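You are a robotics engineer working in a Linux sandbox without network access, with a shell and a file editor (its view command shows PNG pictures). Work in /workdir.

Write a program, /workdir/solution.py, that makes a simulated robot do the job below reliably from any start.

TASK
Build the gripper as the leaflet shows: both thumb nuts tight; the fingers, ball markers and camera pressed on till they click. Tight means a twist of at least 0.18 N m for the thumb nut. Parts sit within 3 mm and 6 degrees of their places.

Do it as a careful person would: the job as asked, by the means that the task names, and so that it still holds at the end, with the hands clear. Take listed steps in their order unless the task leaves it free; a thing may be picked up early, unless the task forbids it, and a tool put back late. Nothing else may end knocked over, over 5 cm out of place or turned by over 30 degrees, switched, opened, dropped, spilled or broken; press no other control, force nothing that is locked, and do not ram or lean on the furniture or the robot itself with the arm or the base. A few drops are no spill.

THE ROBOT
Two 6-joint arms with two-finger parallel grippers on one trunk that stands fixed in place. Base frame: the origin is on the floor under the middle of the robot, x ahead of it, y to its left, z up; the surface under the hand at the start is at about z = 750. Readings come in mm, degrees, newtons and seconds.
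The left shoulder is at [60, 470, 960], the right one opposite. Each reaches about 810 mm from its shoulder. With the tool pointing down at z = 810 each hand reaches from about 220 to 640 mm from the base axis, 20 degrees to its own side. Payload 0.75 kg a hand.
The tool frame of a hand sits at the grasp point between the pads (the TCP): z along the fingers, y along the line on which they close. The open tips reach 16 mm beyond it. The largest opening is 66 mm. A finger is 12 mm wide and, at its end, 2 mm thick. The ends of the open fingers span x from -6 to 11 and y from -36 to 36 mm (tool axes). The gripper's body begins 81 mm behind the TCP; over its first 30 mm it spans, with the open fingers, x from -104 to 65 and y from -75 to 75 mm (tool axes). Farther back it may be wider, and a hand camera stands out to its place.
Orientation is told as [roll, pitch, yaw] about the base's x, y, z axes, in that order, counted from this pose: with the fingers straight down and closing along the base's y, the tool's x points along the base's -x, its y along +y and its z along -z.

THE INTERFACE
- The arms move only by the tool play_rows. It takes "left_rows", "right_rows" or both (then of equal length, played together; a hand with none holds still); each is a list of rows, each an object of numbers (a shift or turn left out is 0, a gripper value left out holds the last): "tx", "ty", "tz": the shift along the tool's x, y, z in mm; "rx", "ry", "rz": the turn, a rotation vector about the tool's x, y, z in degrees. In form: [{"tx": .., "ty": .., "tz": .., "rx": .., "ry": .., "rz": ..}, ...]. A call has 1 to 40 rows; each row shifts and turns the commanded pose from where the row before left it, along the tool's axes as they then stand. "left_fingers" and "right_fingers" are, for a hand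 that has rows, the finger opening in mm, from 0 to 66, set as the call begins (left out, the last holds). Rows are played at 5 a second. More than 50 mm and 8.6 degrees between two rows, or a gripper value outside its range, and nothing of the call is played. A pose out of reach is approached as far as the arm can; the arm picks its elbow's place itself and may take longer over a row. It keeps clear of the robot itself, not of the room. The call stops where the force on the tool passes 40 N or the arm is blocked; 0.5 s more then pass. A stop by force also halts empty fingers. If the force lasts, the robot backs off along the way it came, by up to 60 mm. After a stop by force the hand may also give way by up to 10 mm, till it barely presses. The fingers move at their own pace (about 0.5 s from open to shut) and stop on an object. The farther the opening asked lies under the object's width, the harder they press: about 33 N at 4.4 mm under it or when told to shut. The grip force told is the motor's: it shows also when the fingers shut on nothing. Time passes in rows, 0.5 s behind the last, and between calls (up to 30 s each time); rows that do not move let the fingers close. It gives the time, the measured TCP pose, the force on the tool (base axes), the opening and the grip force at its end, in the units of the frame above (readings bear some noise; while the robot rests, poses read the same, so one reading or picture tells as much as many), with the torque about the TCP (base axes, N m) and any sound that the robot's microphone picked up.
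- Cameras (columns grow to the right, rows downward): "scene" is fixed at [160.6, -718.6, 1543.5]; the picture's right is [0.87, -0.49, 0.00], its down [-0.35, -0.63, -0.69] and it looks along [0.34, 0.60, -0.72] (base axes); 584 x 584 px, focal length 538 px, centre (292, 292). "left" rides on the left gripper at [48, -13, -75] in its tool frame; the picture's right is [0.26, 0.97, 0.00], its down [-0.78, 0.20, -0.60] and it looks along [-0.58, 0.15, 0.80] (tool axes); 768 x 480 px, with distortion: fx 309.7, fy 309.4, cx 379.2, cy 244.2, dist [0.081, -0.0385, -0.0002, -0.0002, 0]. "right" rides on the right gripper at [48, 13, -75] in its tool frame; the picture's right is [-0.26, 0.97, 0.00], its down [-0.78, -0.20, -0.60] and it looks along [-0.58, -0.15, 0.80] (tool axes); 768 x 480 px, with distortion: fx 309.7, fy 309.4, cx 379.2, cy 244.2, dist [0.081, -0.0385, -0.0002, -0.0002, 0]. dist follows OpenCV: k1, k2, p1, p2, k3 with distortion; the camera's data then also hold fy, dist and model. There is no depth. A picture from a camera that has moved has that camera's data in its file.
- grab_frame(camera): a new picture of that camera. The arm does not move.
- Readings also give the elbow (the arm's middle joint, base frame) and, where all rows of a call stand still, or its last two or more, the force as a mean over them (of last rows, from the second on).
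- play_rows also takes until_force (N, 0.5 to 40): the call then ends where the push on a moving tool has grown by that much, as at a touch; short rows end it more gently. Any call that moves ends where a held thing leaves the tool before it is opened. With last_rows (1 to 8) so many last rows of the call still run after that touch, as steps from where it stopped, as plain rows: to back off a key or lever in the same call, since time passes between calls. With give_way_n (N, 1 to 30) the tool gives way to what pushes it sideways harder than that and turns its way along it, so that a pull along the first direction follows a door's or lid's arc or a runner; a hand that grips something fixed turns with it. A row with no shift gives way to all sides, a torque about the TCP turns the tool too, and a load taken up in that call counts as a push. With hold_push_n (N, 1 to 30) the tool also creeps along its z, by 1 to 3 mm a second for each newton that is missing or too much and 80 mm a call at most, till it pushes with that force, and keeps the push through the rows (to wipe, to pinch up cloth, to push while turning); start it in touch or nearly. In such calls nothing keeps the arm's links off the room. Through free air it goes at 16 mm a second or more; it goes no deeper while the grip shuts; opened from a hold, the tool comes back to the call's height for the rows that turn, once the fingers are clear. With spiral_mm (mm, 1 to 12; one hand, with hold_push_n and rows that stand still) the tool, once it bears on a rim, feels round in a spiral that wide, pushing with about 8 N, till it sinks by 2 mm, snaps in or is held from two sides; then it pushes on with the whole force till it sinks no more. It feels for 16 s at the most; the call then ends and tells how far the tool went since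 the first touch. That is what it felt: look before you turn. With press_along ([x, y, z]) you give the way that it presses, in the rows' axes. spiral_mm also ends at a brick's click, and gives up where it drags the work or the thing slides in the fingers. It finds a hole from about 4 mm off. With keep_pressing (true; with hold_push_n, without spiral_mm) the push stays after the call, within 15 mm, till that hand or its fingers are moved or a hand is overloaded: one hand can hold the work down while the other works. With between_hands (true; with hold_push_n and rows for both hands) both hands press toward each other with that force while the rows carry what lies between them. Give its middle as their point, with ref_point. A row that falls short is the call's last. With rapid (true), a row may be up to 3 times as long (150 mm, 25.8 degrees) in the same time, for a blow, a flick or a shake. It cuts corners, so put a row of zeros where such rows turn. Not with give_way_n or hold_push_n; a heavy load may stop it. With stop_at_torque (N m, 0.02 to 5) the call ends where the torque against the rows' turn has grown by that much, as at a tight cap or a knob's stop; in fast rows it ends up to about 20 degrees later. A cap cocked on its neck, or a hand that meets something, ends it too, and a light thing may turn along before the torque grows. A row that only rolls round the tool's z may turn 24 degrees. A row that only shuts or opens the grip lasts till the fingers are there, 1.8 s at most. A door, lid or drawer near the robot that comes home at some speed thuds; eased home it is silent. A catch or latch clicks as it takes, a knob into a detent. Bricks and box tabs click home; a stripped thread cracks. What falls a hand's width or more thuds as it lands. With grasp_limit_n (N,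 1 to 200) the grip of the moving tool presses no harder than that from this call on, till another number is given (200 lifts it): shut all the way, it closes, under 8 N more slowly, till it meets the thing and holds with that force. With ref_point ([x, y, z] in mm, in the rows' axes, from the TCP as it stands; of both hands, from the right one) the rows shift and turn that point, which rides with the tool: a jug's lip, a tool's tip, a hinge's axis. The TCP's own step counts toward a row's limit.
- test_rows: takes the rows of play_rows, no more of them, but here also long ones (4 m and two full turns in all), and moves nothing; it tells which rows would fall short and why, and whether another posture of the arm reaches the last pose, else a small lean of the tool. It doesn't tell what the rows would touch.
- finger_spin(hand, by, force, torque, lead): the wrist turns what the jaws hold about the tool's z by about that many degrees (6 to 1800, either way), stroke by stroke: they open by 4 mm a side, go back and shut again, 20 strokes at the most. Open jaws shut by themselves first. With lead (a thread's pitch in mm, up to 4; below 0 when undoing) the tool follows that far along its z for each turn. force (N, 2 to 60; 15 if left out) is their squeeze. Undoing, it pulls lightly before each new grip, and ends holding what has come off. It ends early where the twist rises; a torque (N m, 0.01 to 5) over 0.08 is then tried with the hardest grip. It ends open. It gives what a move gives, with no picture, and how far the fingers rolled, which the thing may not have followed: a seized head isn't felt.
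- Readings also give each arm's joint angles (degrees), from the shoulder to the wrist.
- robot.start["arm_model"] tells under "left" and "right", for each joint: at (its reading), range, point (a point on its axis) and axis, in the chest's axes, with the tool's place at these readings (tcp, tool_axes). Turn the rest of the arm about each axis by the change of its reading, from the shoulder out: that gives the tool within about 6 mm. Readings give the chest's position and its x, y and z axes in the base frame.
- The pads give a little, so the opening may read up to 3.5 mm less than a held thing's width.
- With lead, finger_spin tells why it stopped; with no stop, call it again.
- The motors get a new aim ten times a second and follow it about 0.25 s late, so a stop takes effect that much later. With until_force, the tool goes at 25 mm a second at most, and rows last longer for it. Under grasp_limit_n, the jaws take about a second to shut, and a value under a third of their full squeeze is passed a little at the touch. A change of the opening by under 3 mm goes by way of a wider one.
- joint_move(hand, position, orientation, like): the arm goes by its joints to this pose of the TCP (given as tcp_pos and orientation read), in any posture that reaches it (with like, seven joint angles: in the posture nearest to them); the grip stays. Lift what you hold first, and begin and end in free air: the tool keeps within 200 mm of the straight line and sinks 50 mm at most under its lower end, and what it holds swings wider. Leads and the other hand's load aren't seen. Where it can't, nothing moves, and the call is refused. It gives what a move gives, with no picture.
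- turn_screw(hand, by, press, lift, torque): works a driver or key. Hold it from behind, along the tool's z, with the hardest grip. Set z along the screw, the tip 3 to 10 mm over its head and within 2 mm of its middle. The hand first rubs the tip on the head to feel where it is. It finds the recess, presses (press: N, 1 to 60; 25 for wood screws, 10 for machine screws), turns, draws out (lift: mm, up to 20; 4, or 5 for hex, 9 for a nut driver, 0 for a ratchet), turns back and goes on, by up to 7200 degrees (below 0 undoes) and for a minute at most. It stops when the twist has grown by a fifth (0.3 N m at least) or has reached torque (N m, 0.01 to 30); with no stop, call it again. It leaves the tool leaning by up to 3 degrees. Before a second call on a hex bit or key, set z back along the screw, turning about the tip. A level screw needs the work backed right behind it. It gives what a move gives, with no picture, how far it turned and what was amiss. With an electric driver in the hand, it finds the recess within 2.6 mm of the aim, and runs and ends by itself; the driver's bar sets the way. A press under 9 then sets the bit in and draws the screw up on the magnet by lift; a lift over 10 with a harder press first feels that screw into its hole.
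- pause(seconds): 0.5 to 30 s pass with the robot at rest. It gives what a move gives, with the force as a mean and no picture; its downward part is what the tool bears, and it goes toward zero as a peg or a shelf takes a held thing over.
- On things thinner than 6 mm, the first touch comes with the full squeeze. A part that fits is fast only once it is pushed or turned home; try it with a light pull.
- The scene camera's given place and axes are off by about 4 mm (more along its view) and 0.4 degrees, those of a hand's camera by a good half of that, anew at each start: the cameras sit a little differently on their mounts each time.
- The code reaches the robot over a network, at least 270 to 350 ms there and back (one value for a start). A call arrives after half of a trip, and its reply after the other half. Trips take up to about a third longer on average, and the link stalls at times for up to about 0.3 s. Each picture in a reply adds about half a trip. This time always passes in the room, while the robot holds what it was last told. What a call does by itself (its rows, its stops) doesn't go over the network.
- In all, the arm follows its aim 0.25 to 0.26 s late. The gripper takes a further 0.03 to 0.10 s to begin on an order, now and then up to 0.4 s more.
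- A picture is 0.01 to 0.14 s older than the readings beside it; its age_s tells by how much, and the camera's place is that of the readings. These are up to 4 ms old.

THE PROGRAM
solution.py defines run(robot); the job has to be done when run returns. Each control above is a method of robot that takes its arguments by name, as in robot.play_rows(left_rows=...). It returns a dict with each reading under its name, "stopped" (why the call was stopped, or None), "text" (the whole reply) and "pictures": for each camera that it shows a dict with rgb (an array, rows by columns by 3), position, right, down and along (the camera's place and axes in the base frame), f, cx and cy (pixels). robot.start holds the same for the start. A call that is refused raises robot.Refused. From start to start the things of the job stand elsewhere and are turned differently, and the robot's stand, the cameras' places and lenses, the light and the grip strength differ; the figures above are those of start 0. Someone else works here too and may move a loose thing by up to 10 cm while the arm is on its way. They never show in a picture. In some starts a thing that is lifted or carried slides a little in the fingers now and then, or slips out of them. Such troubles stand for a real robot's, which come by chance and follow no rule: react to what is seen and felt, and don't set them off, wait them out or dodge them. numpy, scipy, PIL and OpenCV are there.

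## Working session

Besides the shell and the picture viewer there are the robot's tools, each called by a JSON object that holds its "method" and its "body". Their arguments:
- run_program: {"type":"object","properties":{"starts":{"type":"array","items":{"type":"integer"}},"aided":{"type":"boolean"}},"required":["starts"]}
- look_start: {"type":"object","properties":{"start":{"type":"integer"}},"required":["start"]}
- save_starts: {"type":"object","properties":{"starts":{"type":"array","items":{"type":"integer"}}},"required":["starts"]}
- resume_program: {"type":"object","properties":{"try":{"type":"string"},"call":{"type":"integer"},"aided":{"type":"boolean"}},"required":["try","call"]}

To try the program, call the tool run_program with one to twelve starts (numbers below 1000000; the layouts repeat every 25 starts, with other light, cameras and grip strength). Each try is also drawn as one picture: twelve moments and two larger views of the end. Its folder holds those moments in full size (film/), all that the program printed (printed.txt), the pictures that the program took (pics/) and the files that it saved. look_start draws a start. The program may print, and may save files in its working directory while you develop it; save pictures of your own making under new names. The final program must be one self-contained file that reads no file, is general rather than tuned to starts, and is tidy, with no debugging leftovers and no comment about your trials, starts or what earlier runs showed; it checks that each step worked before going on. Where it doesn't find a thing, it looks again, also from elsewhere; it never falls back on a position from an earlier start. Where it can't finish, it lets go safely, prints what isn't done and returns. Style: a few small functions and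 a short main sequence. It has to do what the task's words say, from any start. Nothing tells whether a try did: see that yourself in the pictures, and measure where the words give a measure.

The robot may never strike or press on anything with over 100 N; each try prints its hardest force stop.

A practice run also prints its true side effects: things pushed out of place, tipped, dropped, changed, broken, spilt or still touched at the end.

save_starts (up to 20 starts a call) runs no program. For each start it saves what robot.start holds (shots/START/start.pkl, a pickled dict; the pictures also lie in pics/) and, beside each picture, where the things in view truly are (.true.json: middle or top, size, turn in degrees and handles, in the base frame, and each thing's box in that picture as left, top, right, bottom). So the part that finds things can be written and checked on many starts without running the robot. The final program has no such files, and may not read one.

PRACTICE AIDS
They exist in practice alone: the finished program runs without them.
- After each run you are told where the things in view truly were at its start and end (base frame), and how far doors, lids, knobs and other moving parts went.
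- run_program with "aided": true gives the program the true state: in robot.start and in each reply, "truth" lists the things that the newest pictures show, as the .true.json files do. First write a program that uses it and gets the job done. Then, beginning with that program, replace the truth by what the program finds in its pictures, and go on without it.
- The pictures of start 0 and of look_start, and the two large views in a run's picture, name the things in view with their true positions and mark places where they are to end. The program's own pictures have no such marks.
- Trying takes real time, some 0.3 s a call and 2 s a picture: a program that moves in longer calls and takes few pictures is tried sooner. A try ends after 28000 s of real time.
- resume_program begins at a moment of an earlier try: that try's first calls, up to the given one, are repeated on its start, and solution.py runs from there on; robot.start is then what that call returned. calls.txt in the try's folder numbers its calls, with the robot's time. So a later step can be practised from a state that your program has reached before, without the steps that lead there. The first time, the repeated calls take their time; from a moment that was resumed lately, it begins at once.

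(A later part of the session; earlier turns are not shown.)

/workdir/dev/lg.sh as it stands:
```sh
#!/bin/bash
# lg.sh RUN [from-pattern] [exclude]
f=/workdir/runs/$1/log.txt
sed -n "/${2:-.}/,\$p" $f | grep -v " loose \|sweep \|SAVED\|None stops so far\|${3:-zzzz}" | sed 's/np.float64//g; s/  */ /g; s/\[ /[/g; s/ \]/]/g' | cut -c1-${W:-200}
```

```bash
cd /workdir; cat src/h_plan.py src/c_parts.py
```

```text
# ---------------------------------------------------------------- planning


def clearance(balls, things):
    """The least gap between balls (x, y, z, radius) and things."""
    least = 40.0
    for thing in things:
        shape, local = thing.shape, apply(inv(thing.pose), balls[:, :3])
        near = (np.abs(local - shape.middle) - (shape.high - shape.middle)).max(1) - balls[:, 3] < least
        if near.any():
            least = min(least, (shape.distances(local[near]) - balls[near, 3]).min())
    return least


def placed(pose, balls):
    return np.c_[apply(pose, balls[:, :3]), balls[:, 3]]


def balls_of(thing):
    edges = thing.shape.edges[::len(thing.shape.edges) // 80 + 1]
    return placed(thing.pose, np.r_[edges[:, [0, 1, 2, 12]], np.pad(corners_of(thing.shape), ((0, 0), (0, 1)))])


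def arm_balls(arm):
    return hand_balls(66) if arm.load is None else np.r_[hand_balls(round(arm.gap)), balls_of(arm.load)]


def lowest(balls):
    return (balls[:, 2] - balls[:, 3]).min()


def tilt_of(tool):
    return acos(-tool[2, 2])


def cheapest(options, more):
    """The least (cost, option), where `more` gives each option's further cost, which is slow to reckon."""
    best = np.inf, None
    for cost, option in sorted(options, key=lambda item: item[0]):
        if cost >= best[0]:
            break
        best = min(best, (cost + more(option), option), key=lambda item: item[0])
    return best


class Grasp:
    """A way to hold a part: `tool` is the tool's pose in the part's axes."""

    def __init__(self, point, way, width, pitch, back, slack, cost):
        self.tool = shift(*point) @ turn(z=way - 90) @ DOWN @ turn(y=pitch) @ shift(*-PAD) @ shift(z=-back)
        self.width, self.pitch, self.cost = width, pitch, cost + 0.4 * back + (20 - slack) / 4
        self.opening, self.release = min(66, width + slack), min(66, width + 8)


@functools.cache
def grasps_of(kind):
    grasps = []
    for (rank, (point, way, width)), half, pitch, back, slack in itertools.product(
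            enumerate(kind.grips), (0, 180) if kind.turns == 1 else (0,), range(-150, 151, 10), (0, 2.5, 5, 7), (20, 9)):
        grasp = Grasp(point, way + half, width, pitch, back, slack, 0.5 * rank)
        tips = apply(grasp.tool, [(1.5, side * (width / 2 - 1.5), 14.7) for side in (-1, 1)])
        if kind.shape.inside(tips).all() and clearance(placed(grasp.tool, hand_balls(width)), [Thing(kind, np.eye(4))]) > -1:
            grasps.append(grasp)
    return grasps


def room_cost(side, tool, opening, things, floor):
    """The cost of the things and the table that crowd the hand at this pose and on its way there."""
    balls = hand_balls(opening) + np.outer(16 - hand_balls(opening)[:, 2], (0, 0, 0, 0.05))
    cost = crowding(lowest(placed(tool, balls)) - floor, 2.5) + strain(side, tool @ shift(z=-APPROACH)) / 3
    if cost == np.inf:
        return cost
    return cost + crowding(min(clearance(placed(tool @ shift(z=-back), balls), things) for back in (0, 20, 45)), 9)


def pick_pose(side, thing, grasp, things, rough):
    """The cheapest (cost, tool pose) to take a thing with this grasp. Closing jaws may turn the thing a little into line."""
    kind, options = thing.kind, []
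    slants = [(0, 0)] if not kind.turns and thing.upright else itertools.product(kind.yields[0], kind.yields[1] + (-18, 18, -25, 25) * rough)
    for (yaw, roll), same in itertools.product(slants, alike(kind)):
        tool = thing.pose @ same @ grasp.tool
        if tool[2, 2] < -0.2:
            pad, across = apply(tool, PAD), np.cross(tool[:3, 1], (0, 0, 1))
            tool = shift(*pad) @ turn(z=yaw) @ turn(*roll * across) @ shift(*-pad) @ tool
            cost = (yaw / 10) ** 2 + (roll / 5) ** 2 + (tilt_of(tool) / 35) ** 2 + (tool[2, 1] / 0.25) ** 2
            options.append((cost + strain(side, tool) + 8 * sum(max(np.divide(gap_between(tool, old), (12, 20))) < 1 for old in thing.missed), tool))
    floor = max(TABLE, min(lowest(balls_of(thing)), TABLE + 4))
    return cheapest(options, lambda tool: room_cost(side, tool, grasp.opening, things, floor)
                    + crowding(clearance(placed(tool, hand_balls(grasp.opening)), [thing]), 2.5))


def put_pose(side, grasp, poses, things, lean):
    """The cheapest (cost, pose) of these (cost, pose) for a held part. `lean` is the hand's tilt that costs one."""
    options = [(cost + strain(side, pose @ grasp.tool) + (grasp.pitch / lean) ** 2, pose) for cost, pose in poses]
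    return cheapest(options, lambda pose: room_cost(side, pose @ grasp.tool, grasp.release, things, TABLE))


class Carry:
    """A plan to take a thing and to put it down at `goal`."""

    def __init__(self, side, thing, grasp):
        self.side, self.thing, self.grasp = side, thing, grasp
        self.cost, self.tool, self.goal = np.inf, None, None


def plan_carry(thing, goals, things, lean, most, through=(), rough=False):
    """The cheapest way for either arm to bring a thing to one of the goals, a list of (cost, pose).

    The hand is pitched by `most` degrees at the most. If it is `rough`, the thing may end askew in the jaws.
    """
    def rest_of(plan):
        cost, plan.tool = pick_pose(plan.side, thing, plan.grasp, things, rough)
        if cost < np.inf:
            more, plan.goal = put_pose(plan.side, plan.grasp, goals, things, lean)
            cost += more - (plan.grasp.pitch / lean) ** 2 + max((strain(plan.side, pose @ plan.grasp.tool) for pose in through), default=0)
        return cost

    sides = [side for side in SIDES if norm(thing.middle - shoulder(side)) < 830]
    cost, plan = cheapest([(grasp.cost + (grasp.pitch / lean) ** 2, Carry(side, thing, grasp))
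                           for side in sides for grasp in grasps_of(thing.kind) if abs(grasp.pitch) <= most], rest_of)
    if plan:
        plan.cost = cost
    return plan


def base_costs(places, points):
    """For places of the base (x, y, yaw), the cost of coming near these points or the table's edge."""
    x, y, yaw = np.moveaxis(places.astype(np.float32)[..., None], -2, 0)
    cos, sin, right, ahead = np.cos(np.radians(yaw)), np.sin(np.radians(yaw)), points[:, 0] - x, points[:, 1] - y
    gap = np.maximum(np.abs(cos * right + sin * ahead) - BASE.shape.high[0], np.abs(cos * ahead - sin * right) - BASE.shape.high[1]).min(-1)
    near_edge = (x - np.abs(cos) * BASE.shape.high[0] - np.abs(sin) * BASE.shape.high[1])[..., 0]
    return ((30 - gap).clip(0) / 8) ** 2 + ((222 - near_edge).clip(0) / 12) ** 2


def work_cost(places):
    """How hard it is for both arms to work from above on the base at these places (x, y, yaw)."""
    along = 75 * np.stack([np.cos(np.radians(places[..., 2])), np.sin(np.radians(places[..., 2]))], -1)
    spans = [np.linalg.norm(places[..., :2] + k * along - shoulder(side)[:2], axis=-1) for side, k in (("left", 0), ("right", 1), ("right", -1))]
    return sum(((span - 545).clip(0) / 12) ** 2 for span in spans)


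def plan_slide(base, things, seed):
    """Poses along which the base can slide between the parts to a good place for the work; none if it is in one."""
    points = np.concatenate([distant(balls_of(thing)[:, :2], 12) for thing in things if norm(thing.middle[:2] - (400, 20)) < 450]).astype(np.float32)
    random, start = np.random.default_rng(seed), np.r_[base[:2, 3], heading(base[:3, 0])]
    if work_cost(start) < 6:
        return []
    best, spread = np.linspace(start, (290, -30, start[2] + wrap(70 - start[2], 180)), 4), np.array([[0, 0, 0], [70, 70, 45], [70, 70, 45], [15, 20, 20]])
    for scale in (1, 1, 0.7, 0.5, 0.3, 0.15):
        stops = best + scale * spread * random.normal(size=(500, 4, 3)) * random.random((500, 1, 1))
        places = np.concatenate([np.linspace(stops[:, k], stops[:, k + 1], 9) for k in range(3)])
        crowd = base_costs(places, points)
        length = np.linalg.norm(np.diff(stops, axis=1), axis=2).sum(1)
        best = stops[np.argmin(crowd.max(0) + crowd.mean(0) + crowd[-1] + work_cost(stops[:, 3]) + length / 100)]
    log("slide", best.ravel(), base_costs(np.concatenate([np.linspace(best[k], best[k + 1], 4) for k in range(3)]), points))  #LOG
    places = [np.linspace(a, b, int(max(norm((b - a)[:2]) / 9, abs(b - a)[2] / 3)) + 2)[1:] for a, b in zip(best, best[1:])]
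    return [shift(x, y, base[2, 3]) @ turn(z=yaw) for x, y, yaw in np.concatenate(places)]


def raised(side, tool, height):
    """The pose that much higher, drawn in where the arm would not reach it."""
    tool = shift(z=max(0, height)) @ tool
    wrist = wrist_of(side, tool)
    spare = math.sqrt(max(0, REACH ** 2 - wrist[2] ** 2)) / norm(wrist[:2])
    return shift(*wrist[:2] * min(0, spare - 1)) @ tool if height > 0 else tool


def route(arm, goal, things):
    """Joint angles that lead up, over the things and down to the goal."""
    balls, start, routes = arm_balls(arm), arm.pose, []
    near = norm((goal - start)[:2, 3]) < 70 and gap_between(start, goal)[1] < 30
    for height in (0,) * near + (95, 130, 165, 210):
        up, over = (raised(arm.side, tool, TABLE + height - lowest(placed(tool, balls))) for tool in (start, goal))
        first, last = joints_for(arm.side, up), joints_for(arm.side, over)
        count = int(max(gap_between(up, over)[0] / 28, np.abs(last - first).max() / 5.5)) + 2
        middle = [first + (last - first) * (1 - math.cos(math.pi * (k + 1) / count)) / 2 for k in range(count)]
        swept = [placed(tool_at(arm.side, q), balls) for q in middle]
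        gap = min(min(clearance(points, things), lowest(points) - TABLE - height + 40) for points in swept)
        routes.append((gap, arm.line(up, 25) + middle + arm.line(goal, 16, over)))
        if gap > (22 if height else 4):
            break
    return max(routes, key=lambda item: item[0])[1]

# ---------------------------------------------------------------- the parts (z = 0 is each one's underside)


def base_shape():
    shape = Shape(4)
    shape.box((-105, 105), (-60, 60), (0, 10), "metal", 2.3, weight=0.6, foot=0.6)
    for k in (-1, 1):
        shape.box((75 * k - 9.65, 75 * k + 9.65), (-27.7, 27.7), (10, 43.5), "black", 1)
        shape.peg(75 * k, 0, (43.5, 75), 2.85, 2, "metal")
        shape.rod(50 * k, 47, (10, 13.2), 8.95, "black")
        shape.peg(50 * k, 47, (13.2, 24.5), 3.5, 2.65, "metal")
        for y, out_x, out_y, in_x, in_y in ((0, 17.7, 17.7, 14.8, 14.8), (23.45, 28.4, 5.05, 25.5, 2.15)):
            shape.box((-out_x, out_x), sorted((y + k * in_y, y + k * out_y)), (10, 20.5), "black")
            shape.box(sorted((k * in_x, k * out_x)), (y - in_y, y + in_y), (10, 20.5), "black")
    shape.box((-9, 9), (-55, -37), (10, 27.9), "black", 1)
    shape.square_peg(0, -46, (27.9, 42), 5.15, 3.55, "metal")
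    return shape.finish()


def motor_shape():
    shape = Shape(2)
    shape.box((-14.1, 14.1), (-14.1, 14.1), (0, 31.6), "metal", 1.5, spots=False)
    shape.rod(0, 0, (31.6, 32.6), 8, "metal", 0.6)
    shape.peg(0, 0, (32.6, 52.6), 4.16, 3, "metal")
    for side in (turn(z=angle) for angle in (0, 90, 180, 270)):
        for z, up in ((7.6, -1), (25, 1)):
            shape.line(*apply(side, [(14.1, -12, z), (14.1, 12, z)]), side[:3, 0], (0, 0, up), 0, "black", 1, RIM)
        for y, z in itertools.product((-8, 0, 8), (12, 20)):
            shape.spot(apply(side, (14.1, y, z)), side[:3, 0], "black")
    return shape.finish()


def board_shape():
    shape = Shape()
    shape.box((-25, 25), (-1.5, 1.5), (0, 30), "green")
    return shape.finish()


def deck_shape():
    shape = Shape(4)
    shape.box((-85, 85), (-28, 28), (0, 6.2), "blue")
    for k in (-1, 1):
        shape.box(sorted((50.1 * k, 85 * k)), (-28, 28), (6.2, 17), "blue")
        shape.box((-50.1, 50.1), sorted((24.35 * k, 28 * k)), (6.2, 17), "blue")
        shape.box(sorted((17.3 * k, 50.1 * k)), (-9.05, 9.05), (6.2, 17), "blue")
        shape.hole(75 * k, 0, 17, 3.7, "metal")
    shape.hole(0, 0, 6.2, 5.2, "metal")
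    shape.finish()
    shape.edges[(np.abs(shape.edges[:, :2]) < (60, 26)).all(1), 13] = PAINTS.index("metal")
    return shape


def pinion_shape():
    shape = Shape(1.5)
    shape.rod(0, 0, (0, 10.5), 11.9, "brass", 0.2)
    shape.rod(0, 0, (10.5, 23.8), 6.9, "brass", foot=0.3)
    shape.hole(0, 0, 23.8, 4.2, "metal")
    shape.finish()
    shape.edges[shape.edges[:, 2] > 10.6, 13] = PAINTS.index("metal")
    return shape


def rack_shape():
    shape = Shape()
    shape.box((-30, 30), (-5.5, 5.6), (0, 10), "white", foot=0.4)
    shape.edges = [edge for edge in shape.edges if edge[1] > -5 or abs(edge[3]) < 0.5]
    shape.box((-25.6, -14.4), (-5.6, 5.6), (10, 25.8), "white", 0.5)
    shape.square_peg(-20, 0, (25.8, 41.3), 4, 3, "white")
    for x in np.arange(-27.2, 28, 3.9):
        shape.line((x - 1, -8.1, 10), (x + 1, -8.1, 10), (0, 0, 1), (0, -1, 0), 0, "white", 0.7)
        shape.line((x + 1, -5.5, 10), (x + 2.9, -5.5, 10), (0, 0, 1), (0, -1, 0), 0, "white", 0.7, RIM)
        for k in (-1, 1):
            shape.line((x + k, -8.1, 10), (x + k, -5.5, 10), (0, 0, 1), (k, 0, 0), 0, "white", 0.7, RIM)
    shape.finish()
    shape.spots[shape.spots[:, 5] == 0, 6] = PAINTS.index("metal")  # its sides lie in the shade
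    return shape


def cover_shape():
    shape = Shape(4)
    shape.box((-85, 85), (-28, 28), (0, 7), "metal")
    shape.hole(0, 0, 7, 7.7, "metal")
    for k in (-1, 1):
        shape.hole(75 * k, 0, 7, 3.65, "metal")
        shape.window(sorted((9 * k, 47 * k)), sorted((-10.15 * k, -24.55 * k)), 7, "metal")
    return shape.finish()


def nut_shape():
    shape = Shape(2)
    shape.rod(0, 0, (0, 4), 7, "brass", 0)
    shape.rod(0, 0, (4, 14), 12.5, "brass")
    shape.hole(0, 0, 14, 3.25, "metal")
    shape.hole(0, 0, 0, 3.25, "metal", up=-1)
    return shape.finish()


def finger_shape():
    shape = Shape()
    shape.box((-8, 8), (-27, 8), (0, 22), "orange", 0.5)
    shape.box((-6, 6), (-27, -7.6), (22, 62), "orange", 1)
    shape.box((6, 8.3), (-26.3, -8.3), (37, 61.3), "black", 0.5)
    return shape.finish()


def marker_shape():
    shape = Shape()
    shape.rod(0, 0, (0, 30), 7.85, "black", foot=0.3)
    shape.rod(0, 0, (30, 37), 2.5, "black", 0.5, top=0)
    shape.ball(43, 7.9, "white")
    return shape.finish()


def camera_shape():
    shape = Shape()
    shape.box((-16.9, 16.9), (-11.95, 11.95), (0, 29.8), "red", 1)
    shape.rod(0, 0, (29.8, 36), 7.8, "black")
    shape.hole(0, 0, 36, 5.45, "metal")
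    return shape.finish()


def leaflet_shape():
    """The leaflet's sheet and the prop behind it; z is toward the reader."""
    shape = Shape(100)
    for depth, low, high in ((20, 0, 297), (80, -20, 170), (160, -60, 80)):
        shape.box((-210, 210), (max(low, 0), high), (-depth, 0), "white", spots=False)
    return shape.finish()


class Kind:
    """A sort of part.

    turns: how often it looks the same in a full turn (0: it is round). grips: (point, closing way, width).
    falls: turns that bring it to its other ways of lying. wobble: how far (mm, degrees) it may lie off the bare table.
    """

    def __init__(self, name, shape, paint, turns, grips, falls=(), wobble=(2.5, 0.7)):
        self.name, self.shape, self.paint, self.turns = name, shape, paint, turns
        self.grips, self.falls, self.wobble = grips, falls, wobble
        self.long = shape.size > 100
        self.spacing, self.detail = (80, 85) if self.long else (45, 55)
        self.yields = ((0,), (0, -5, 5, -10, 10)) if self.long else ((0, -12, 12, -24, 24), (0, -8, 8))


SIDEWAYS, ENDWAYS, ASLANT = [(90, 0, 0), (-90, 0, 0)], [(0, 90, 0), (0, -90, 0)], [(17, 0, 0)]
BASE = Kind("base", base_shape(), "black", 1, [((0, 0, 19.5), 0, 35.4), ((0, 5.4, 19.5), 90, 46.2)], wobble=(1, 0.5))
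MOTOR = Kind("motor", motor_shape(), "black", 4, [((0, 0, 22), 0, 28)], SIDEWAYS[:1])
BOARD = Kind("driver board", board_shape(), "green", 2, [((0, 0, 22), 0, 50)], SIDEWAYS[:1], (4, 3))
DECK = Kind("deck", deck_shape(), "blue", 2, [((0, 0, 11), 90, 56)], ASLANT + SIDEWAYS[:1], (11, 8))
PINION = Kind("pinion", pinion_shape(), "brass", 0, [((0, 0, 21.5), 0, 14)], [(90, 0, 0), (110, 0, 0), (180, 0, 0)])
RACK = Kind("rack", rack_shape(), "white", 1, [((-20, 0, 22.5), 90, 11.5), ((-20, 0, 22.5), 0, 11)], SIDEWAYS)
COVER = Kind("cover", cover_shape(), "metal", 2, [((0, 0, 9), 90, 56)], ASLANT, (13, 5))
NUT = Kind("thumb nut", nut_shape(), "brass", 0, [((0, 1.5, 11), 0, 25)], SIDEWAYS[:1])
FINGER = Kind("finger", finger_shape(), "orange", 1,
              [((0, -1, 18), 0, 16), ((1.15, -17.3, 48), 0, 14.3), ((0, -17.3, 42), 90, 19.4)], SIDEWAYS[:1] + ENDWAYS)
MARKER = Kind("ball marker", marker_shape(), "black", 0, [((0, 0, 23), 0, 16)], SIDEWAYS[:1])
CAMERA = Kind("camera", camera_shape(), "red", 2, [((0, 0, 22), 0, 34), ((0, 0, 22), 90, 24)], SIDEWAYS[:1] + ENDWAYS[:1])
PARTS = (MOTOR, BOARD, DECK, PINION, RACK, COVER, NUT, FINGER, MARKER, CAMERA)
LEAFLET = Kind("leaflet", leaflet_shape(), "white", 1, [])
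LEAFLET_PRINT = [(-200, 73, 270, 290), (60, 182, 8, 72), (-85, 0, 18, 70), (-190, -135, 12, 60),
                 *[(u - 30, u + 30, v - 22, v + 22) for u in range(-160, 161, 80) for v in (128, 218)]]


class Step:
    """One part of the leaflet: its place on the base, how deep it slides on, and from how high it must come.

    lean: the turn that dips one corner into a pocket that has no chamfer. finish: "click" or "screw".
    host: the step of a sliding part that carries this one; the place is then counted from that part.
    """

    def __init__(self, kind, place, depth, rise=0.0, lean=None, finish=None, host=None):
        self.kind, self.place, self.depth, self.rise = kind, place, depth, max(depth, rise)
        self.lean, self.finish, self.host = lean, finish, host


HALVES = (turn(z=0), turn(z=180))
RACK_STEPS = [Step(RACK, half @ shift(-8, 17.5, 50), 11) for half in HALVES]
STEPS = [Step(MOTOR, shift(z=10), 10.5, lean=(5.5, -5.5)),
         Step(BOARD, shift(0, 23.45, 10), 10.5, lean=(6, -3.5)),
         Step(DECK, shift(z=44), 31),
         Step(PINION, shift(z=50), 12.6),
         *RACK_STEPS,
         Step(COVER, shift(z=61), 14, 30),
         *[Step(NUT, half @ shift(75, 0, 68), 7, finish="screw") for half in HALVES],
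         *[Step(FINGER, shift(-20, 0, 26), 15, finish="click", host=rack) for rack in RACK_STEPS],
         *[Step(MARKER, shift(x, 47, 13.2), 11.5, finish="click") for x in (-50, 50)],
         Step(CAMERA, shift(0, -46, 28), 14, finish="click")]
```

```bash
cd /workdir; cat src/e_find.py; cat dev/harness.py dev/dry.py dev/ed.py
```

```text
# ---------------------------------------------------------------- finding


class Cues:
    """A shot, made smaller: how much each pixel looks like each paint, and like an edge of each of eight directions."""

    MARGIN = 120

    def __init__(self, shot, scale):
        image = cv2.resize(shot.smooth, None, fx=scale, fy=scale, interpolation=cv2.INTER_AREA)
        free = cv2.resize(shot.free.astype(np.float32), None, fx=scale, fy=scale, interpolation=cv2.INTER_AREA) > 0.9
        self.scale = scale
        self.paints = self.padded(paint_maps(image / shot.white) * free)
        ways = edge_maps(image, shot.grain * scale) * free
        self.edges = self.padded(ways - 0.5 * np.roll(ways, 4, axis=0))
        self.busy = self.padded(np.minimum(*(np.array([cv2.blur(way, (11, 11)) for way in half]) for half in (ways[:4], ways[4:]))).max(0)[None])[0]

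    def padded(self, maps):
        return np.pad(maps.astype(np.float32), ((0, 0), (self.MARGIN,) * 2, (self.MARGIN,) * 2))

    def cells(self, pixels, reach=0):
        """Rows and columns of the maps for pixels of the shot."""
        cells = ((pixels[..., ::-1] + 0.5) * self.scale - 0.5).round().astype(int) + self.MARGIN
        return cells.clip(reach, np.array(self.busy.shape) - reach - 1)


def cues_of(shot, scale):
    if scale not in shot.cues:
        shot.cues[scale] = Cues(shot, scale)
    return shot.cues[scale]


def paint_maps(image):
    hue, purity, light = np.moveaxis(cv2.cvtColor(image.astype(np.float32), cv2.COLOR_RGB2HSV), 2, 0)
    grey = np.interp(purity * np.minimum(light / 0.3, 1), (0.22, 0.38), (1, 0))

    def tint(middle, width, least):
        return np.interp(np.abs(wrap(hue - middle)), (width, width + 7), (1, 0)) * np.interp(purity, (least - 0.12, least), (0, 1))

    return np.array([grey, grey * np.interp(light, (0.3, 0.45), (1, 0)), grey * np.interp(light, (0.4, 0.6), (0, 1)),
                     tint(48, 11, 0.35), tint(23, 8, 0.45), tint(358, 11, 0.42), tint(220, 14, 0.5), tint(135, 35, 0.28)])


def edge_maps(image, grain):
    along, down = (cv2.Sobel(image, cv2.CV_32F, *order) / 8 for order in ((1, 0), (0, 1)))
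    xx, yy, xy = (along * along).mean(2), (down * down).mean(2), (along * down).mean(2)
    energy, angle = np.hypot(xx - yy, 2 * xy), 0.5 * np.arctan2(2 * xy, xx - yy)
    strength = energy / (energy + (1.2 * grain + 0.018 * image.mean(2)) ** 2)
    return np.array([cv2.dilate(strength * np.cos(angle - k * math.pi / 8) ** 8, np.ones((3, 3))) for k in range(8)])


def seen_spots(shot, shape, pose, others=()):
    """The pixels and paints of the spots of a shape that face the camera."""
    local = inv(shot.pose) @ pose
    eye = inv(local)[:3, 3]
    rays = eye - shape.spots[:, :3]
    spots = shape.spots[(rays * shape.spots[:, 3:6]).sum(1) > 0.2 * np.linalg.norm(rays, axis=1)]
    for other, other_pose in [(shape, pose), *others]:
        if len(spots):
            to_other = inv(other_pose) @ pose
            spots = spots[~other.hides(apply(to_other, spots[:, :3]), apply(to_other, eye))]
    return shot.pixels(apply(local, spots[:, :3])), spots[:, 6].astype(int)


def colour_match(shot, shape, pose, others=()):
    pixels, paint = seen_spots(shot, shape, pose, others)
    shown = shot.sees(pixels)
    if shown.sum() < 3:
        return 0.5
    cues = cues_of(shot, 1.0)
    rows, columns = cues.cells(pixels[shown]).T
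    return float(cues.paints[paint[shown], rows, columns].mean())


def slide_template(shot, cues, shape, pose, reach):
    """Move the shape's look across the picture, up to `reach` cells each way. Gives the best score and its shift in pixels."""
    _, pixels, normal, _, weight = outline(shot, shape, pose, every=len(shape.edges) // 130 + 1, whole=True)
    spots, paint = seen_spots(shot, shape, pose)
    every = len(spots) // 14 + 1
    way = (np.arctan2(normal[:, 1], normal[:, 0]) * 8 / np.pi).round().astype(int) % 8
    score = 0
    for maps, layer, where, share in ((cues.edges, way, pixels, 0.6 * weight / (weight.sum() + 1e-9)),
                                      (cues.paints, paint[::every], spots[::every], np.full(len(paint[::every]), 0.4 / max(1, len(paint[::every]))))):
        rows, columns = (cues.cells(where, reach) - reach).T
        windows = np.lib.stride_tricks.sliding_window_view(maps, (2 * reach + 1,) * 2, axis=(1, 2))
        score = score + np.tensordot(share.astype(np.float32), windows[layer, rows, columns], 1)
    row, column = np.unravel_index(score.argmax(), score.shape)
    return float(score[row, column]), np.array([column - reach, row - reach]) / cues.scale


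def scan(shot, kind, spots, rests):
    """Rough poses for a kind of part near these spots of the table: (score, pose), best first."""
    shape, size, spacing, found = kind.shape, kind.shape.size, kind.spacing, []
    for spot in spots:
        seen = apply(inv(shot.pose), spot + (0, 0, min(shape.middle[2], 25)))
        pixel, zoom = shot.pixels(seen), shot.focal[0] / max(seen[2], 40)
        if seen[2] < 40 or not shot.sees(pixel + zoom * spacing / 2 * np.array([[0, 0], [1, 0], [-1, 0], [0, 1], [0, -1]])).any():
            continue
        cues = cues_of(shot, min(1.0, 2.0 ** round(math.log2(kind.detail / (size * zoom)))))
        reach = min(int(0.62 * spacing * zoom * cues.scale) + 2, 50)
        wide = reach + int(0.3 * size * zoom * cues.scale)
        row, column = cues.cells(pixel, wide)
        around = np.s_[row - wide:row + wide + 1, column - wide:column + wide + 1]
        if cues.busy[around].max() < 0.15 or cv2.blur(cues.paints[PAINTS.index(kind.paint)][around], (3, 3)).max() < 0.5:
            continue
        for rest in rests:
            upright = abs(rest[2, 2]) > 0.99
            span = 360 if not upright else 360 / kind.turns if kind.turns else 1
            for yaw in np.arange(0, span, 6 if kind.long else 10):
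                pose = shift(*spot) @ turn(z=yaw) @ rest
                score, offset = slide_template(shot, cues, shape, pose, reach)
                found.append((score, moved_in_picture(shot, pose, apply(pose, shape.middle), offset)))
    return sorted(found, key=lambda item: -item[0])


def moved_in_picture(shot, pose, point, offset):
    """The pose, shifted level so that its point moves by this offset in the picture."""
    pixel = shot.pixels(apply(inv(shot.pose), point)) + offset
    ray = shot.pose[:3, :3] @ np.r_[(pixel - shot.centre) / shot.focal, 1]
    return shift(*(shot.pose[:3, 3] + ray * (point[2] - shot.pose[2, 3]) / min(ray[2], -0.05) - point)) @ pose


def rest_poses(kind, fallen):
    """The ways that a part can lie, with its middle over the origin."""
    shape, rests = kind.shape, []
    for way in [np.eye(4)] + [turn(*angles) for angles in kind.falls] * fallen:
        corners = apply(way, corners_of(shape))
        rests.append(shift(*-apply(way, shape.middle)[:2], -corners[:, 2].min()) @ way)
    return rests


def corners_of(shape):
    """Points on the outside of a shape's blocks: their corners, or eight round each end."""
    points = []
    for *block, is_round in shape.blocks:
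        ring = [(np.cos(a), np.sin(a)) for a in np.arange(8) * np.pi / 4] if is_round else itertools.product((-1, 1), repeat=2)
        points += [np.array(block[:3]) + np.array(block[3:]) * (x, y, z) for x, y in ring for z in (-1, 1)]
    return np.array(points)


class Thing:
    """A part as it was seen."""

    def __init__(self, kind, pose, score=0.0):
        self.kind, self.shape, self.pose, self.score = kind, kind.shape, pose, score
        self.sure = score > (0.66 if self.upright else 0.72)
        self.looks = 0    # close looks that have agreed on its pose
        self.missed = []  # tool poses at which a grasp has failed

    @property
    def upright(self):
        return self.pose[2, 2] > 0.9

    @property
    def middle(self):
        return apply(self.pose, self.shape.middle)

    def off(self, pose):
        """How far (mm, degrees) it lies from a pose, not counting turns after which it looks the same."""
        angles = [gap_between(self.pose @ same, pose)[1] for same in alike(self.kind)]
        return (norm(self.middle - apply(pose, self.shape.middle)),
                min(angles) if self.kind.turns else acos(self.pose[:3, 2] @ pose[:3, 2]))


def alike(kind):
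    """The turns after which a part looks the same."""
    count = kind.turns or 24
    return [turn(z=360 * k / count) for k in range(count)]


def fit_thing(shot, kind, pose, others=()):
    """Fit a rough pose of a part that lies about."""
    stands = pose[2, 2] > 0.99 and pose[2, 3] < TABLE + kind.wobble[0] + 7
    loose = kind.wobble if stands else np.maximum(kind.wobble, (4, 8))
    prior = belief(pose, 12, 12, loose[0], loose[1], loose[1], 10, axes=np.eye(4))
    pose, match, _ = refine(shot, [(kind.shape, np.eye(4))], pose, prior, others, spans=(9, 5, 3, 2))
    shown = len(outline(shot, kind.shape, pose, others)[0]) / (len(outline(shot, kind.shape, pose, whole=True)[0]) + 1e-9)
    colour = colour_match(shot, kind.shape, pose, others)
    return Thing(kind, pose, match * min(1, 0.35 + 0.8 * colour) * min(1, 0.4 + 0.8 * shown) - 0.003 * surprise(pose, prior))


def spots_near(middle, radius, spacing, level=TABLE):
    steps = spacing * np.arange(-(radius // spacing) - 1, radius // spacing + 2)
    return [np.array([middle[0] + x, middle[1] + y, level]) for x in steps for y in steps if math.hypot(x, y) < radius + spacing / 2]


def detect(shot, kind, spots, fallen=False, count=4, others=()):
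    """Things of this kind near these spots of the table, best first."""
    rough = []
    for score, pose in scan(shot, kind, [spot + (0, 0, kind.wobble[0]) for spot in spots], rest_poses(kind, fallen)):
        if score < 0.4 or len(rough) == 3 * count:
            break
        near = [other for other in rough if norm(apply(other, kind.shape.middle) - apply(pose, kind.shape.middle)) < 25]
        if len(near) < (3 if count > 2 else 6) and all(max(np.divide(gap_between(other, pose), (5, 15))) > 1 for other in near):
            rough.append(pose)
    return distinct([fit_thing(shot, kind, pose, others) for pose in rough])


def distinct(things):
    """The things, best first, without those that stand where a better one does."""
    kept = []
    for thing in sorted(things, key=lambda thing: -thing.score - 0.04 * thing.upright):
        if not any(overlap(thing, other) for other in kept):
            kept.append(thing)
    return kept


def overlap(a, b):
    def inside(one, other):
        return (np.abs(apply(inv(other.pose), one.middle) - other.shape.middle) < other.shape.high - other.shape.middle + 4).all()
    return inside(a, b) or inside(b, a)


def find_leaflet(picture):
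    """The leaflet, which leans back facing the robot, by the layout of its print."""
    shot, layout, found = Shot(picture, camera_pose(picture)), np.ones((60, 84), np.float32), []
    for left, right, low, high in LEAFLET_PRINT:
        layout[low // 5:high // 5, left // 5 + 42:right // 5 + 42] = 0
    layout, grey = cv2.GaussianBlur(layout, (0, 0), 1), cv2.GaussianBlur((shot.rgb / shot.white).min(2).clip(0.45, 1), (0, 0), 1.2)
    across, up = np.meshgrid(np.arange(-548, 550, 5), np.arange(2, 300, 5))
    for x, yaw in itertools.product(range(540, 840, 8), range(-105, -74, 2)):
        plane = shift(x, 0, TABLE) @ turn(z=yaw) @ turn(x=63)
        pixels = shot.pixels(apply(inv(shot.pose) @ plane, np.dstack([across, up, 0 * up])))
        scores = cv2.matchTemplate(cv2.remap(grey, pixels.astype(np.float32), None, cv2.INTER_LINEAR), layout, cv2.TM_CCOEFF_NORMED)
        found.append(Thing(LEAFLET, plane @ shift(5 * scores.argmax() - 340), float(scores.max())))
    return max(found, key=lambda thing: thing.score)

import pickle, time, os
LOG=open('log.txt','w');np.set_printoptions(precision=2,suppress=True,linewidth=170)
CALLS=[0];CLOCK=[0];KEPT=[0];LAST={};TRUTH={}
NAMES={'gripper base':BASE,'stepper motor':MOTOR,'driver board':BOARD,'guide deck':DECK,'brass pinion':PINION,'toothed rack':RACK,'slotted cover':COVER,'thumb nut':NUT,'gripper finger':FINGER,'ball marker':MARKER,'wrist camera':CAMERA}
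def true_pose(t):
    k=NAMES[t['name']];return shift(*t['centre'])@turn(z=t['yaw']+180*(k in(FINGER,RACK)))@shift(*-k.shape.middle+(0,1.35*(k is RACK),0))
def log(*a):print(f'{CALLS[0]}|{CLOCK[0]:.0f}',*a,file=LOG,flush=True)
def keep(shot,tag,items):
    os.makedirs('k',exist_ok=True);KEPT[0]+=1
    names={id(k.shape):k.name for k in (*PARTS,BASE,LEAFLET)}
    f=f'k/{CALLS[0]:04d}'
    if not os.path.exists(f+'.jpg'):cv2.imwrite(f+'.jpg',LAST['pic']['rgb'][...,::-1],[1,96,cv2.IMWRITE_JPEG_SAMPLING_FACTOR,cv2.IMWRITE_JPEG_SAMPLING_FACTOR_444])
    pickle.dump(dict(pic={k:v for k,v in LAST['pic'].items() if k!='rgb'},pose=shot.pose,white=shot.white,free=np.packbits(shot.free),truth=LAST.get('truth'),items=[(names[id(s)],p) for s,p in items]),open(f'{f}_{KEPT[0]:04d}_{tag}.pkl','wb'))
class Spy:
    def __init__(s,robot):s.r=robot;s.start=robot.start;s.Refused=robot.Refused
    def __getattr__(s,n):
        f=getattr(s.r,n)
        def g(**k):
            r=f(**k);CALLS[0]+=1;CLOCK[0]=r.get('clock',CLOCK[0])
            if CLOCK[0]>CAP[0]:CAP[0]=1e9;raise TimeoutError('cap')
            if n=='grab_frame' and 'heard' in r['text']:log('   > grab',r['text'][:200])
            if n=='grab_frame':LAST['pic']=r['pictures'][k['camera']];LAST['truth']=r.get('truth')
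            for t in r.get('truth') or []:TRUTH.setdefault(t['name'],[]).append(t)
            odd=[l for l in r['text'].splitlines() if 'joints allow' not in l and 'mean force' not in l and not l.split(':')[0].strip().replace('left_','').replace('right_','') in ('clock','tcp_pos','orientation','force','ft_torque','finger_gap','finger_force','joint angles','elbow','chest position','chest axes')]
            if n not in('grab_frame',) and (r.get('stopped') or n not in('play_rows','joint_move') or len(odd)>VERB):log('   >',n,r.get('stopped'),' / '.join(odd)[:500])
            return r
        return g
VERB=0;CAP=[1900]
KINDS={k.name:k for k in (*PARTS,BASE,LEAFLET)}
def save(bench,tag):
    th=lambda t:t and (t.kind.name,t.pose,max(t.score,.67*t.sure))
    pickle.dump(dict(calls=CALLS[0],gauge=bench.gauge.__dict__,leaflet=th(bench.leaflet),loose=[th(t) for t in bench.loose],built=[(STEPS.index(s),p) for s,p in bench.built.items()],
        arms={s:dict(sag=a.sag,origin=a.origin,mount=a.mount,white=a.white,command=a.command,astray=a.astray,load=th(a.load)) for s,a in bench.arms.items()}),open(f'state_{tag}.pkl','wb'))
    log('SAVED',tag,'cpu',round(time.process_time()))
def restore(robot,path):
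    d=pickle.load(open(path,'rb'));b=Bench.__new__(Bench);b.robot=robot;b.gauge=Gauge();b.gauge.__dict__.update(d['gauge']);CALLS[0]=d['calls']
    th=lambda t:t and Thing(KINDS[t[0]],t[1],t[2])
    b.leaflet=th(d['leaflet']);b.loose=[th(t) for t in d['loose']];b.built={STEPS[i]:p for i,p in d['built']};b.lost_at=None;b.moves=0;b.base_lost=False;b.arms={}
    for s,v in d['arms'].items():
        a=Arm.__new__(Arm);a.robot,a.side,a.errors=robot,s,b.gauge.errors[b.gauge.share(s)];a.clicked=False;a.sag=SAG;a.origin=None;a.__dict__.update(v);a.load=th(v['load']);a.note(robot.start);b.arms[s]=a
    return b
def report(bench):
    for t in sorted(bench.loose,key=lambda t:(t.kind.name,-t.score)):
        tt=[x for n,k in NAMES.items() if k is t.kind for x in TRUTH.get(n,[])]
        d=min([norm(np.array(x['centre'])-t.middle) for x in tt],default=-1)
        log('  loose',t.kind.name,round(t.score,2),t.middle.round(),round(heading(t.pose[:3,0])),'up' if t.upright else 'FALLEN','err',round(d,1))
def mark(bench,tag):save(bench,f'{len(bench.built)}{tag}')
def truth_of(step,place):
    T=LAST.get('truth') or [];B=[t for t in T if t['name']=='gripper base'];P=[t for t in T if NAMES.get(t['name']) is step.kind]
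    if not(B and P):return ''
    S=true_pose(B[0])@place;t=min(P,key=lambda t:norm(true_pose(t)[:3,3]-S[:3,3]));d=twist(inv(S)@true_pose(t))
    return f"TRUE {d[:3].round(1)} yaw {wrap(d[5],360/step.kind.turns) if step.kind.turns else 0:.0f} tilt {t.get('tilt')}"
def error_of(thing):
    T=LAST.get('truth') or [];P=[t for t in T if NAMES.get(t['name']) is thing.kind]
    return '' if not P else 'off %.0f'%min(norm(np.array(t['centre'])-thing.middle) for t in P)
def guarded(f,most=7):
    import traceback
    def g(attempt):
        if attempt>=most:raise KeyError('skip')
        try:return f(attempt)
        except (Trouble,TimeoutError):raise
        except Exception as e:
            if 'Refused' in type(e).__name__:raise
            log(traceback.format_exc());raise Trouble('EXCEPTION')
    return g
def steps(b,order=range(14),base=True):
    import traceback,resource
    k='base'
    try:
        if base:persist(b,'base',guarded(lambda a:bring_base_near(b,a)));save(b,'base')
        for k in order:
            s=STEPS[k];log('=====',k,s.kind.name,'wall',round(time.time()-WALL))
            try:persist(b,s.kind.name,guarded(lambda _:build(b,s.kind)))
            except KeyError:log('SKIPPED',k);print('skipped',k)
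            save(b,f'after{k}')
    except Exception:log(traceback.format_exc());print('failed at',k)
    finish(b);log('END rss',resource.getrusage(0).ru_maxrss//1024,'cpu',round(time.process_time()),'wall',round(time.time()-WALL))
WALL=time.time()
def begin(robot):
    robot=Spy(robot);b=Bench(robot);survey(b);report(b);save(b,'survey');return b
START=int(os.getcwd().split('start')[-1]) if 'start' in os.getcwd() else 0
# kinematic dry run: no pictures, ideal world
exec(open('/workdir/dev/env.py').read())
V=int(os.environ.get('V',0));T=[0]
log=lambda *a:print(f'{T[0]:.0f}',*a) if V or a[0] in('TROUBLE',) else 0
truth_of=error_of=lambda *a:''
class Fake:
    class Refused(Exception):pass
    def __init__(s,d):
        s.cmd={k:np.array(v['command']) for k,v in d['arms'].items()};s.q={k:v-SAG for k,v in s.cmd.items()};s.gap={k:66. for k in SIDES};s.b=None;s.turned=0;s.start=s.reply()
    def reply(s,stopped=None,text=''):
        r=dict(stopped=stopped,text=text)
        for k in SIDES:
            P=tool_at(k,s.q[k]);r[k+'_tcp_pos']=P[:3,3];r[k+'_orientation']=Rotation.from_matrix((P@DOWN)[:3,:3]).as_euler('xyz',degrees=True)
            r[k+'_finger_gap']=s.gap[k];r[k+'_force']=[0,0,0];r[k+'_ft_torque']=[0,0,0.5 if s.turned>2160 else 0.1]
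        return r
    def play_rows(s,**o):
        k='left' if 'left_rows' in o else 'right';rows=o[k+'_rows'];assert 0<len(rows)<=40;P=tool_at(k,s.cmd[k]);stop=None;text=''
        if k+'_fingers' in o:s.gap[k]=o[k+'_fingers'] or s.width
        for r in rows:
            t=[r[n] for n in('tx','ty','tz','rx','ry','rz')];assert norm(t[:3])<50 and (norm(t[3:])<8.6 or norm(t[:5])==0 and abs(t[5])<=24),t
            P=P@untwist(t);T[0]+=.2;c=joints_for(k,P)-SAG;s.q[k]=np.clip(s.q[k],c-FRICTION,c+FRICTION)
            if 'stop_at_torque' in o:
                s.turned+=t[5]
                if s.turned>2160:stop='torque';break
        T[0]+=1;s.cmd[k]=joints_for(k,P);a=s.b.arms[k]
        if a.load is not None and a.load.kind in(FINGER,MARKER,CAMERA) and s.step is not None:
            if norm((inv(s.b.gauge.base@s.b.place_of(s.step))@tool_at(k,s.q[k]+a.errors[:6])@a.load.pose)[:3,3])<2:text='heard: snap'
        return s.reply(stop,text)
    def joint_move(s,hand,position,orientation,like):s.cmd[hand]=np.delete(like,2);s.q[hand]=s.cmd[hand]-SAG;T[0]+=3;return s.reply()
def take_shot(arm):T[0]+=.6;return 1
measure_load=lambda *a,**k:True
measure_base=lambda b,*a,**k:b.gauge.base
settle_base=lambda *a:True
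def refit(b,s,t):t.sure=True;return True
fit_in_place=lambda *a:(.9,np.eye(4))
notice=lambda *a:0
in_sight=lambda *a:True
_grip=grip
def grip(b,p):b.robot.width=p.grasp.width;b.robot.turned=0;_grip(b,p)
_choose=choose
def choose(b,k):p,s=_choose(b,k);b.robot.step=s;return p,s
for path in sys.argv[1:]:
    d=pickle.load(open(path,'rb'));R=Fake(d);R.step=None;b=R.b=Bench.__new__(Bench);b.robot=R;b.gauge=Gauge();b.gauge.__dict__.update(d['gauge']);th=lambda t:t and Thing(KINDS[t[0]],t[1],t[2])
    b.leaflet=th(d['leaflet']);b.loose=[th(t) for t in d['loose']];b.built={};b.lost_at=None;b.moves=0;b.base_lost=False;b.arms={};T[0]=0
    for s,v in d['arms'].items():
        a=Arm.__new__(Arm);a.robot,a.side,a.errors=R,s,b.gauge.errors[b.gauge.share(s)];a.clicked=False;a.origin=None;a.__dict__.update(v);a.sag=SAG;a.note(R.start);b.arms[s]=a
    try:
        persist(b,'base',lambda a:bring_base_near(b,a));print(round(T[0]),end=' ')
        for s in STEPS:persist(b,s.kind.name,lambda _:build(b,s.kind));print(s.kind.name,round(T[0]),end=' | ',flush=True)
    except Trouble as e:print(e)
    finish(b);print('cpu',time.process_time())
def sub(f,a,b):
    f='/workdir/src/'+f if '/' not in f else f
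    s=open(f).read();assert s.count(a)==1,(f,s.count(a),a);open(f,'w').write(s.replace(a,b))
def fn(f,name,new):
    """replace a top-level def/class by new text"""
    import re
    f='/workdir/src/'+f;s=open(f).read();m=re.search(r'^(@[^\n]*\n)?(def|class) '+name+r'\b.*?(?=^\S|\Z)',s,re.S|re.M) if 0 else None
    L=s.splitlines(True);i=[k for k,l in enumerate(L) if re.match(r'(def|class) '+name+r'\b',l)];assert len(i)==1,(name,i);i=i[0];j=i+1
    while j<len(L) and (not L[j].strip() or L[j][0] in ' )'):j+=1
    if L[i-1].startswith('@'):i-=1
    new=new.strip('\n');open(f,'w').write(''.join(L[:i])+(new+'\n'+('\n\n' if j<len(L) else '') if new else '')+''.join(L[j:]))
```

```bash
cd /workdir; cat dev/nl.sh; for r in 024_start0 024_start2; do ls runs | grep -c $r; bash dev/nl.sh $r | cut -c1-170 | head -60; done; ls runs | grep 024
```

```text
#!/bin/bash
W=130 /workdir/dev/lg.sh $1 "===== 7" "creep\| base \| load \|line \|refit\|File\|\^\|plans\|at grasp\| put \|^ " | sed '/===== 9/q' | sed 's/> play_rows stopped in row \([0-9]*\) ([a-z]* hand): the \([a-z]* [a-z]*\).*/>\1 \2/; s/^[0-9]*|//; s/stroke //; s/TROUBLE thumb nut/TR/' | awk '{printf "%s; ", $0} /=====|TR |seat/{print ""}'
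0
1
024_start10
024_start13
024_start14
024_start16
024_start18
024_start21
024_start3
024_start4
024_start5
024_start6
024_start8
024_start9sed: can't read /workdir/runs/024_start0/log.txt: No such file or directory
sed: can't read /workdir/runs/024_start2/log.txt: No such file or directory
```

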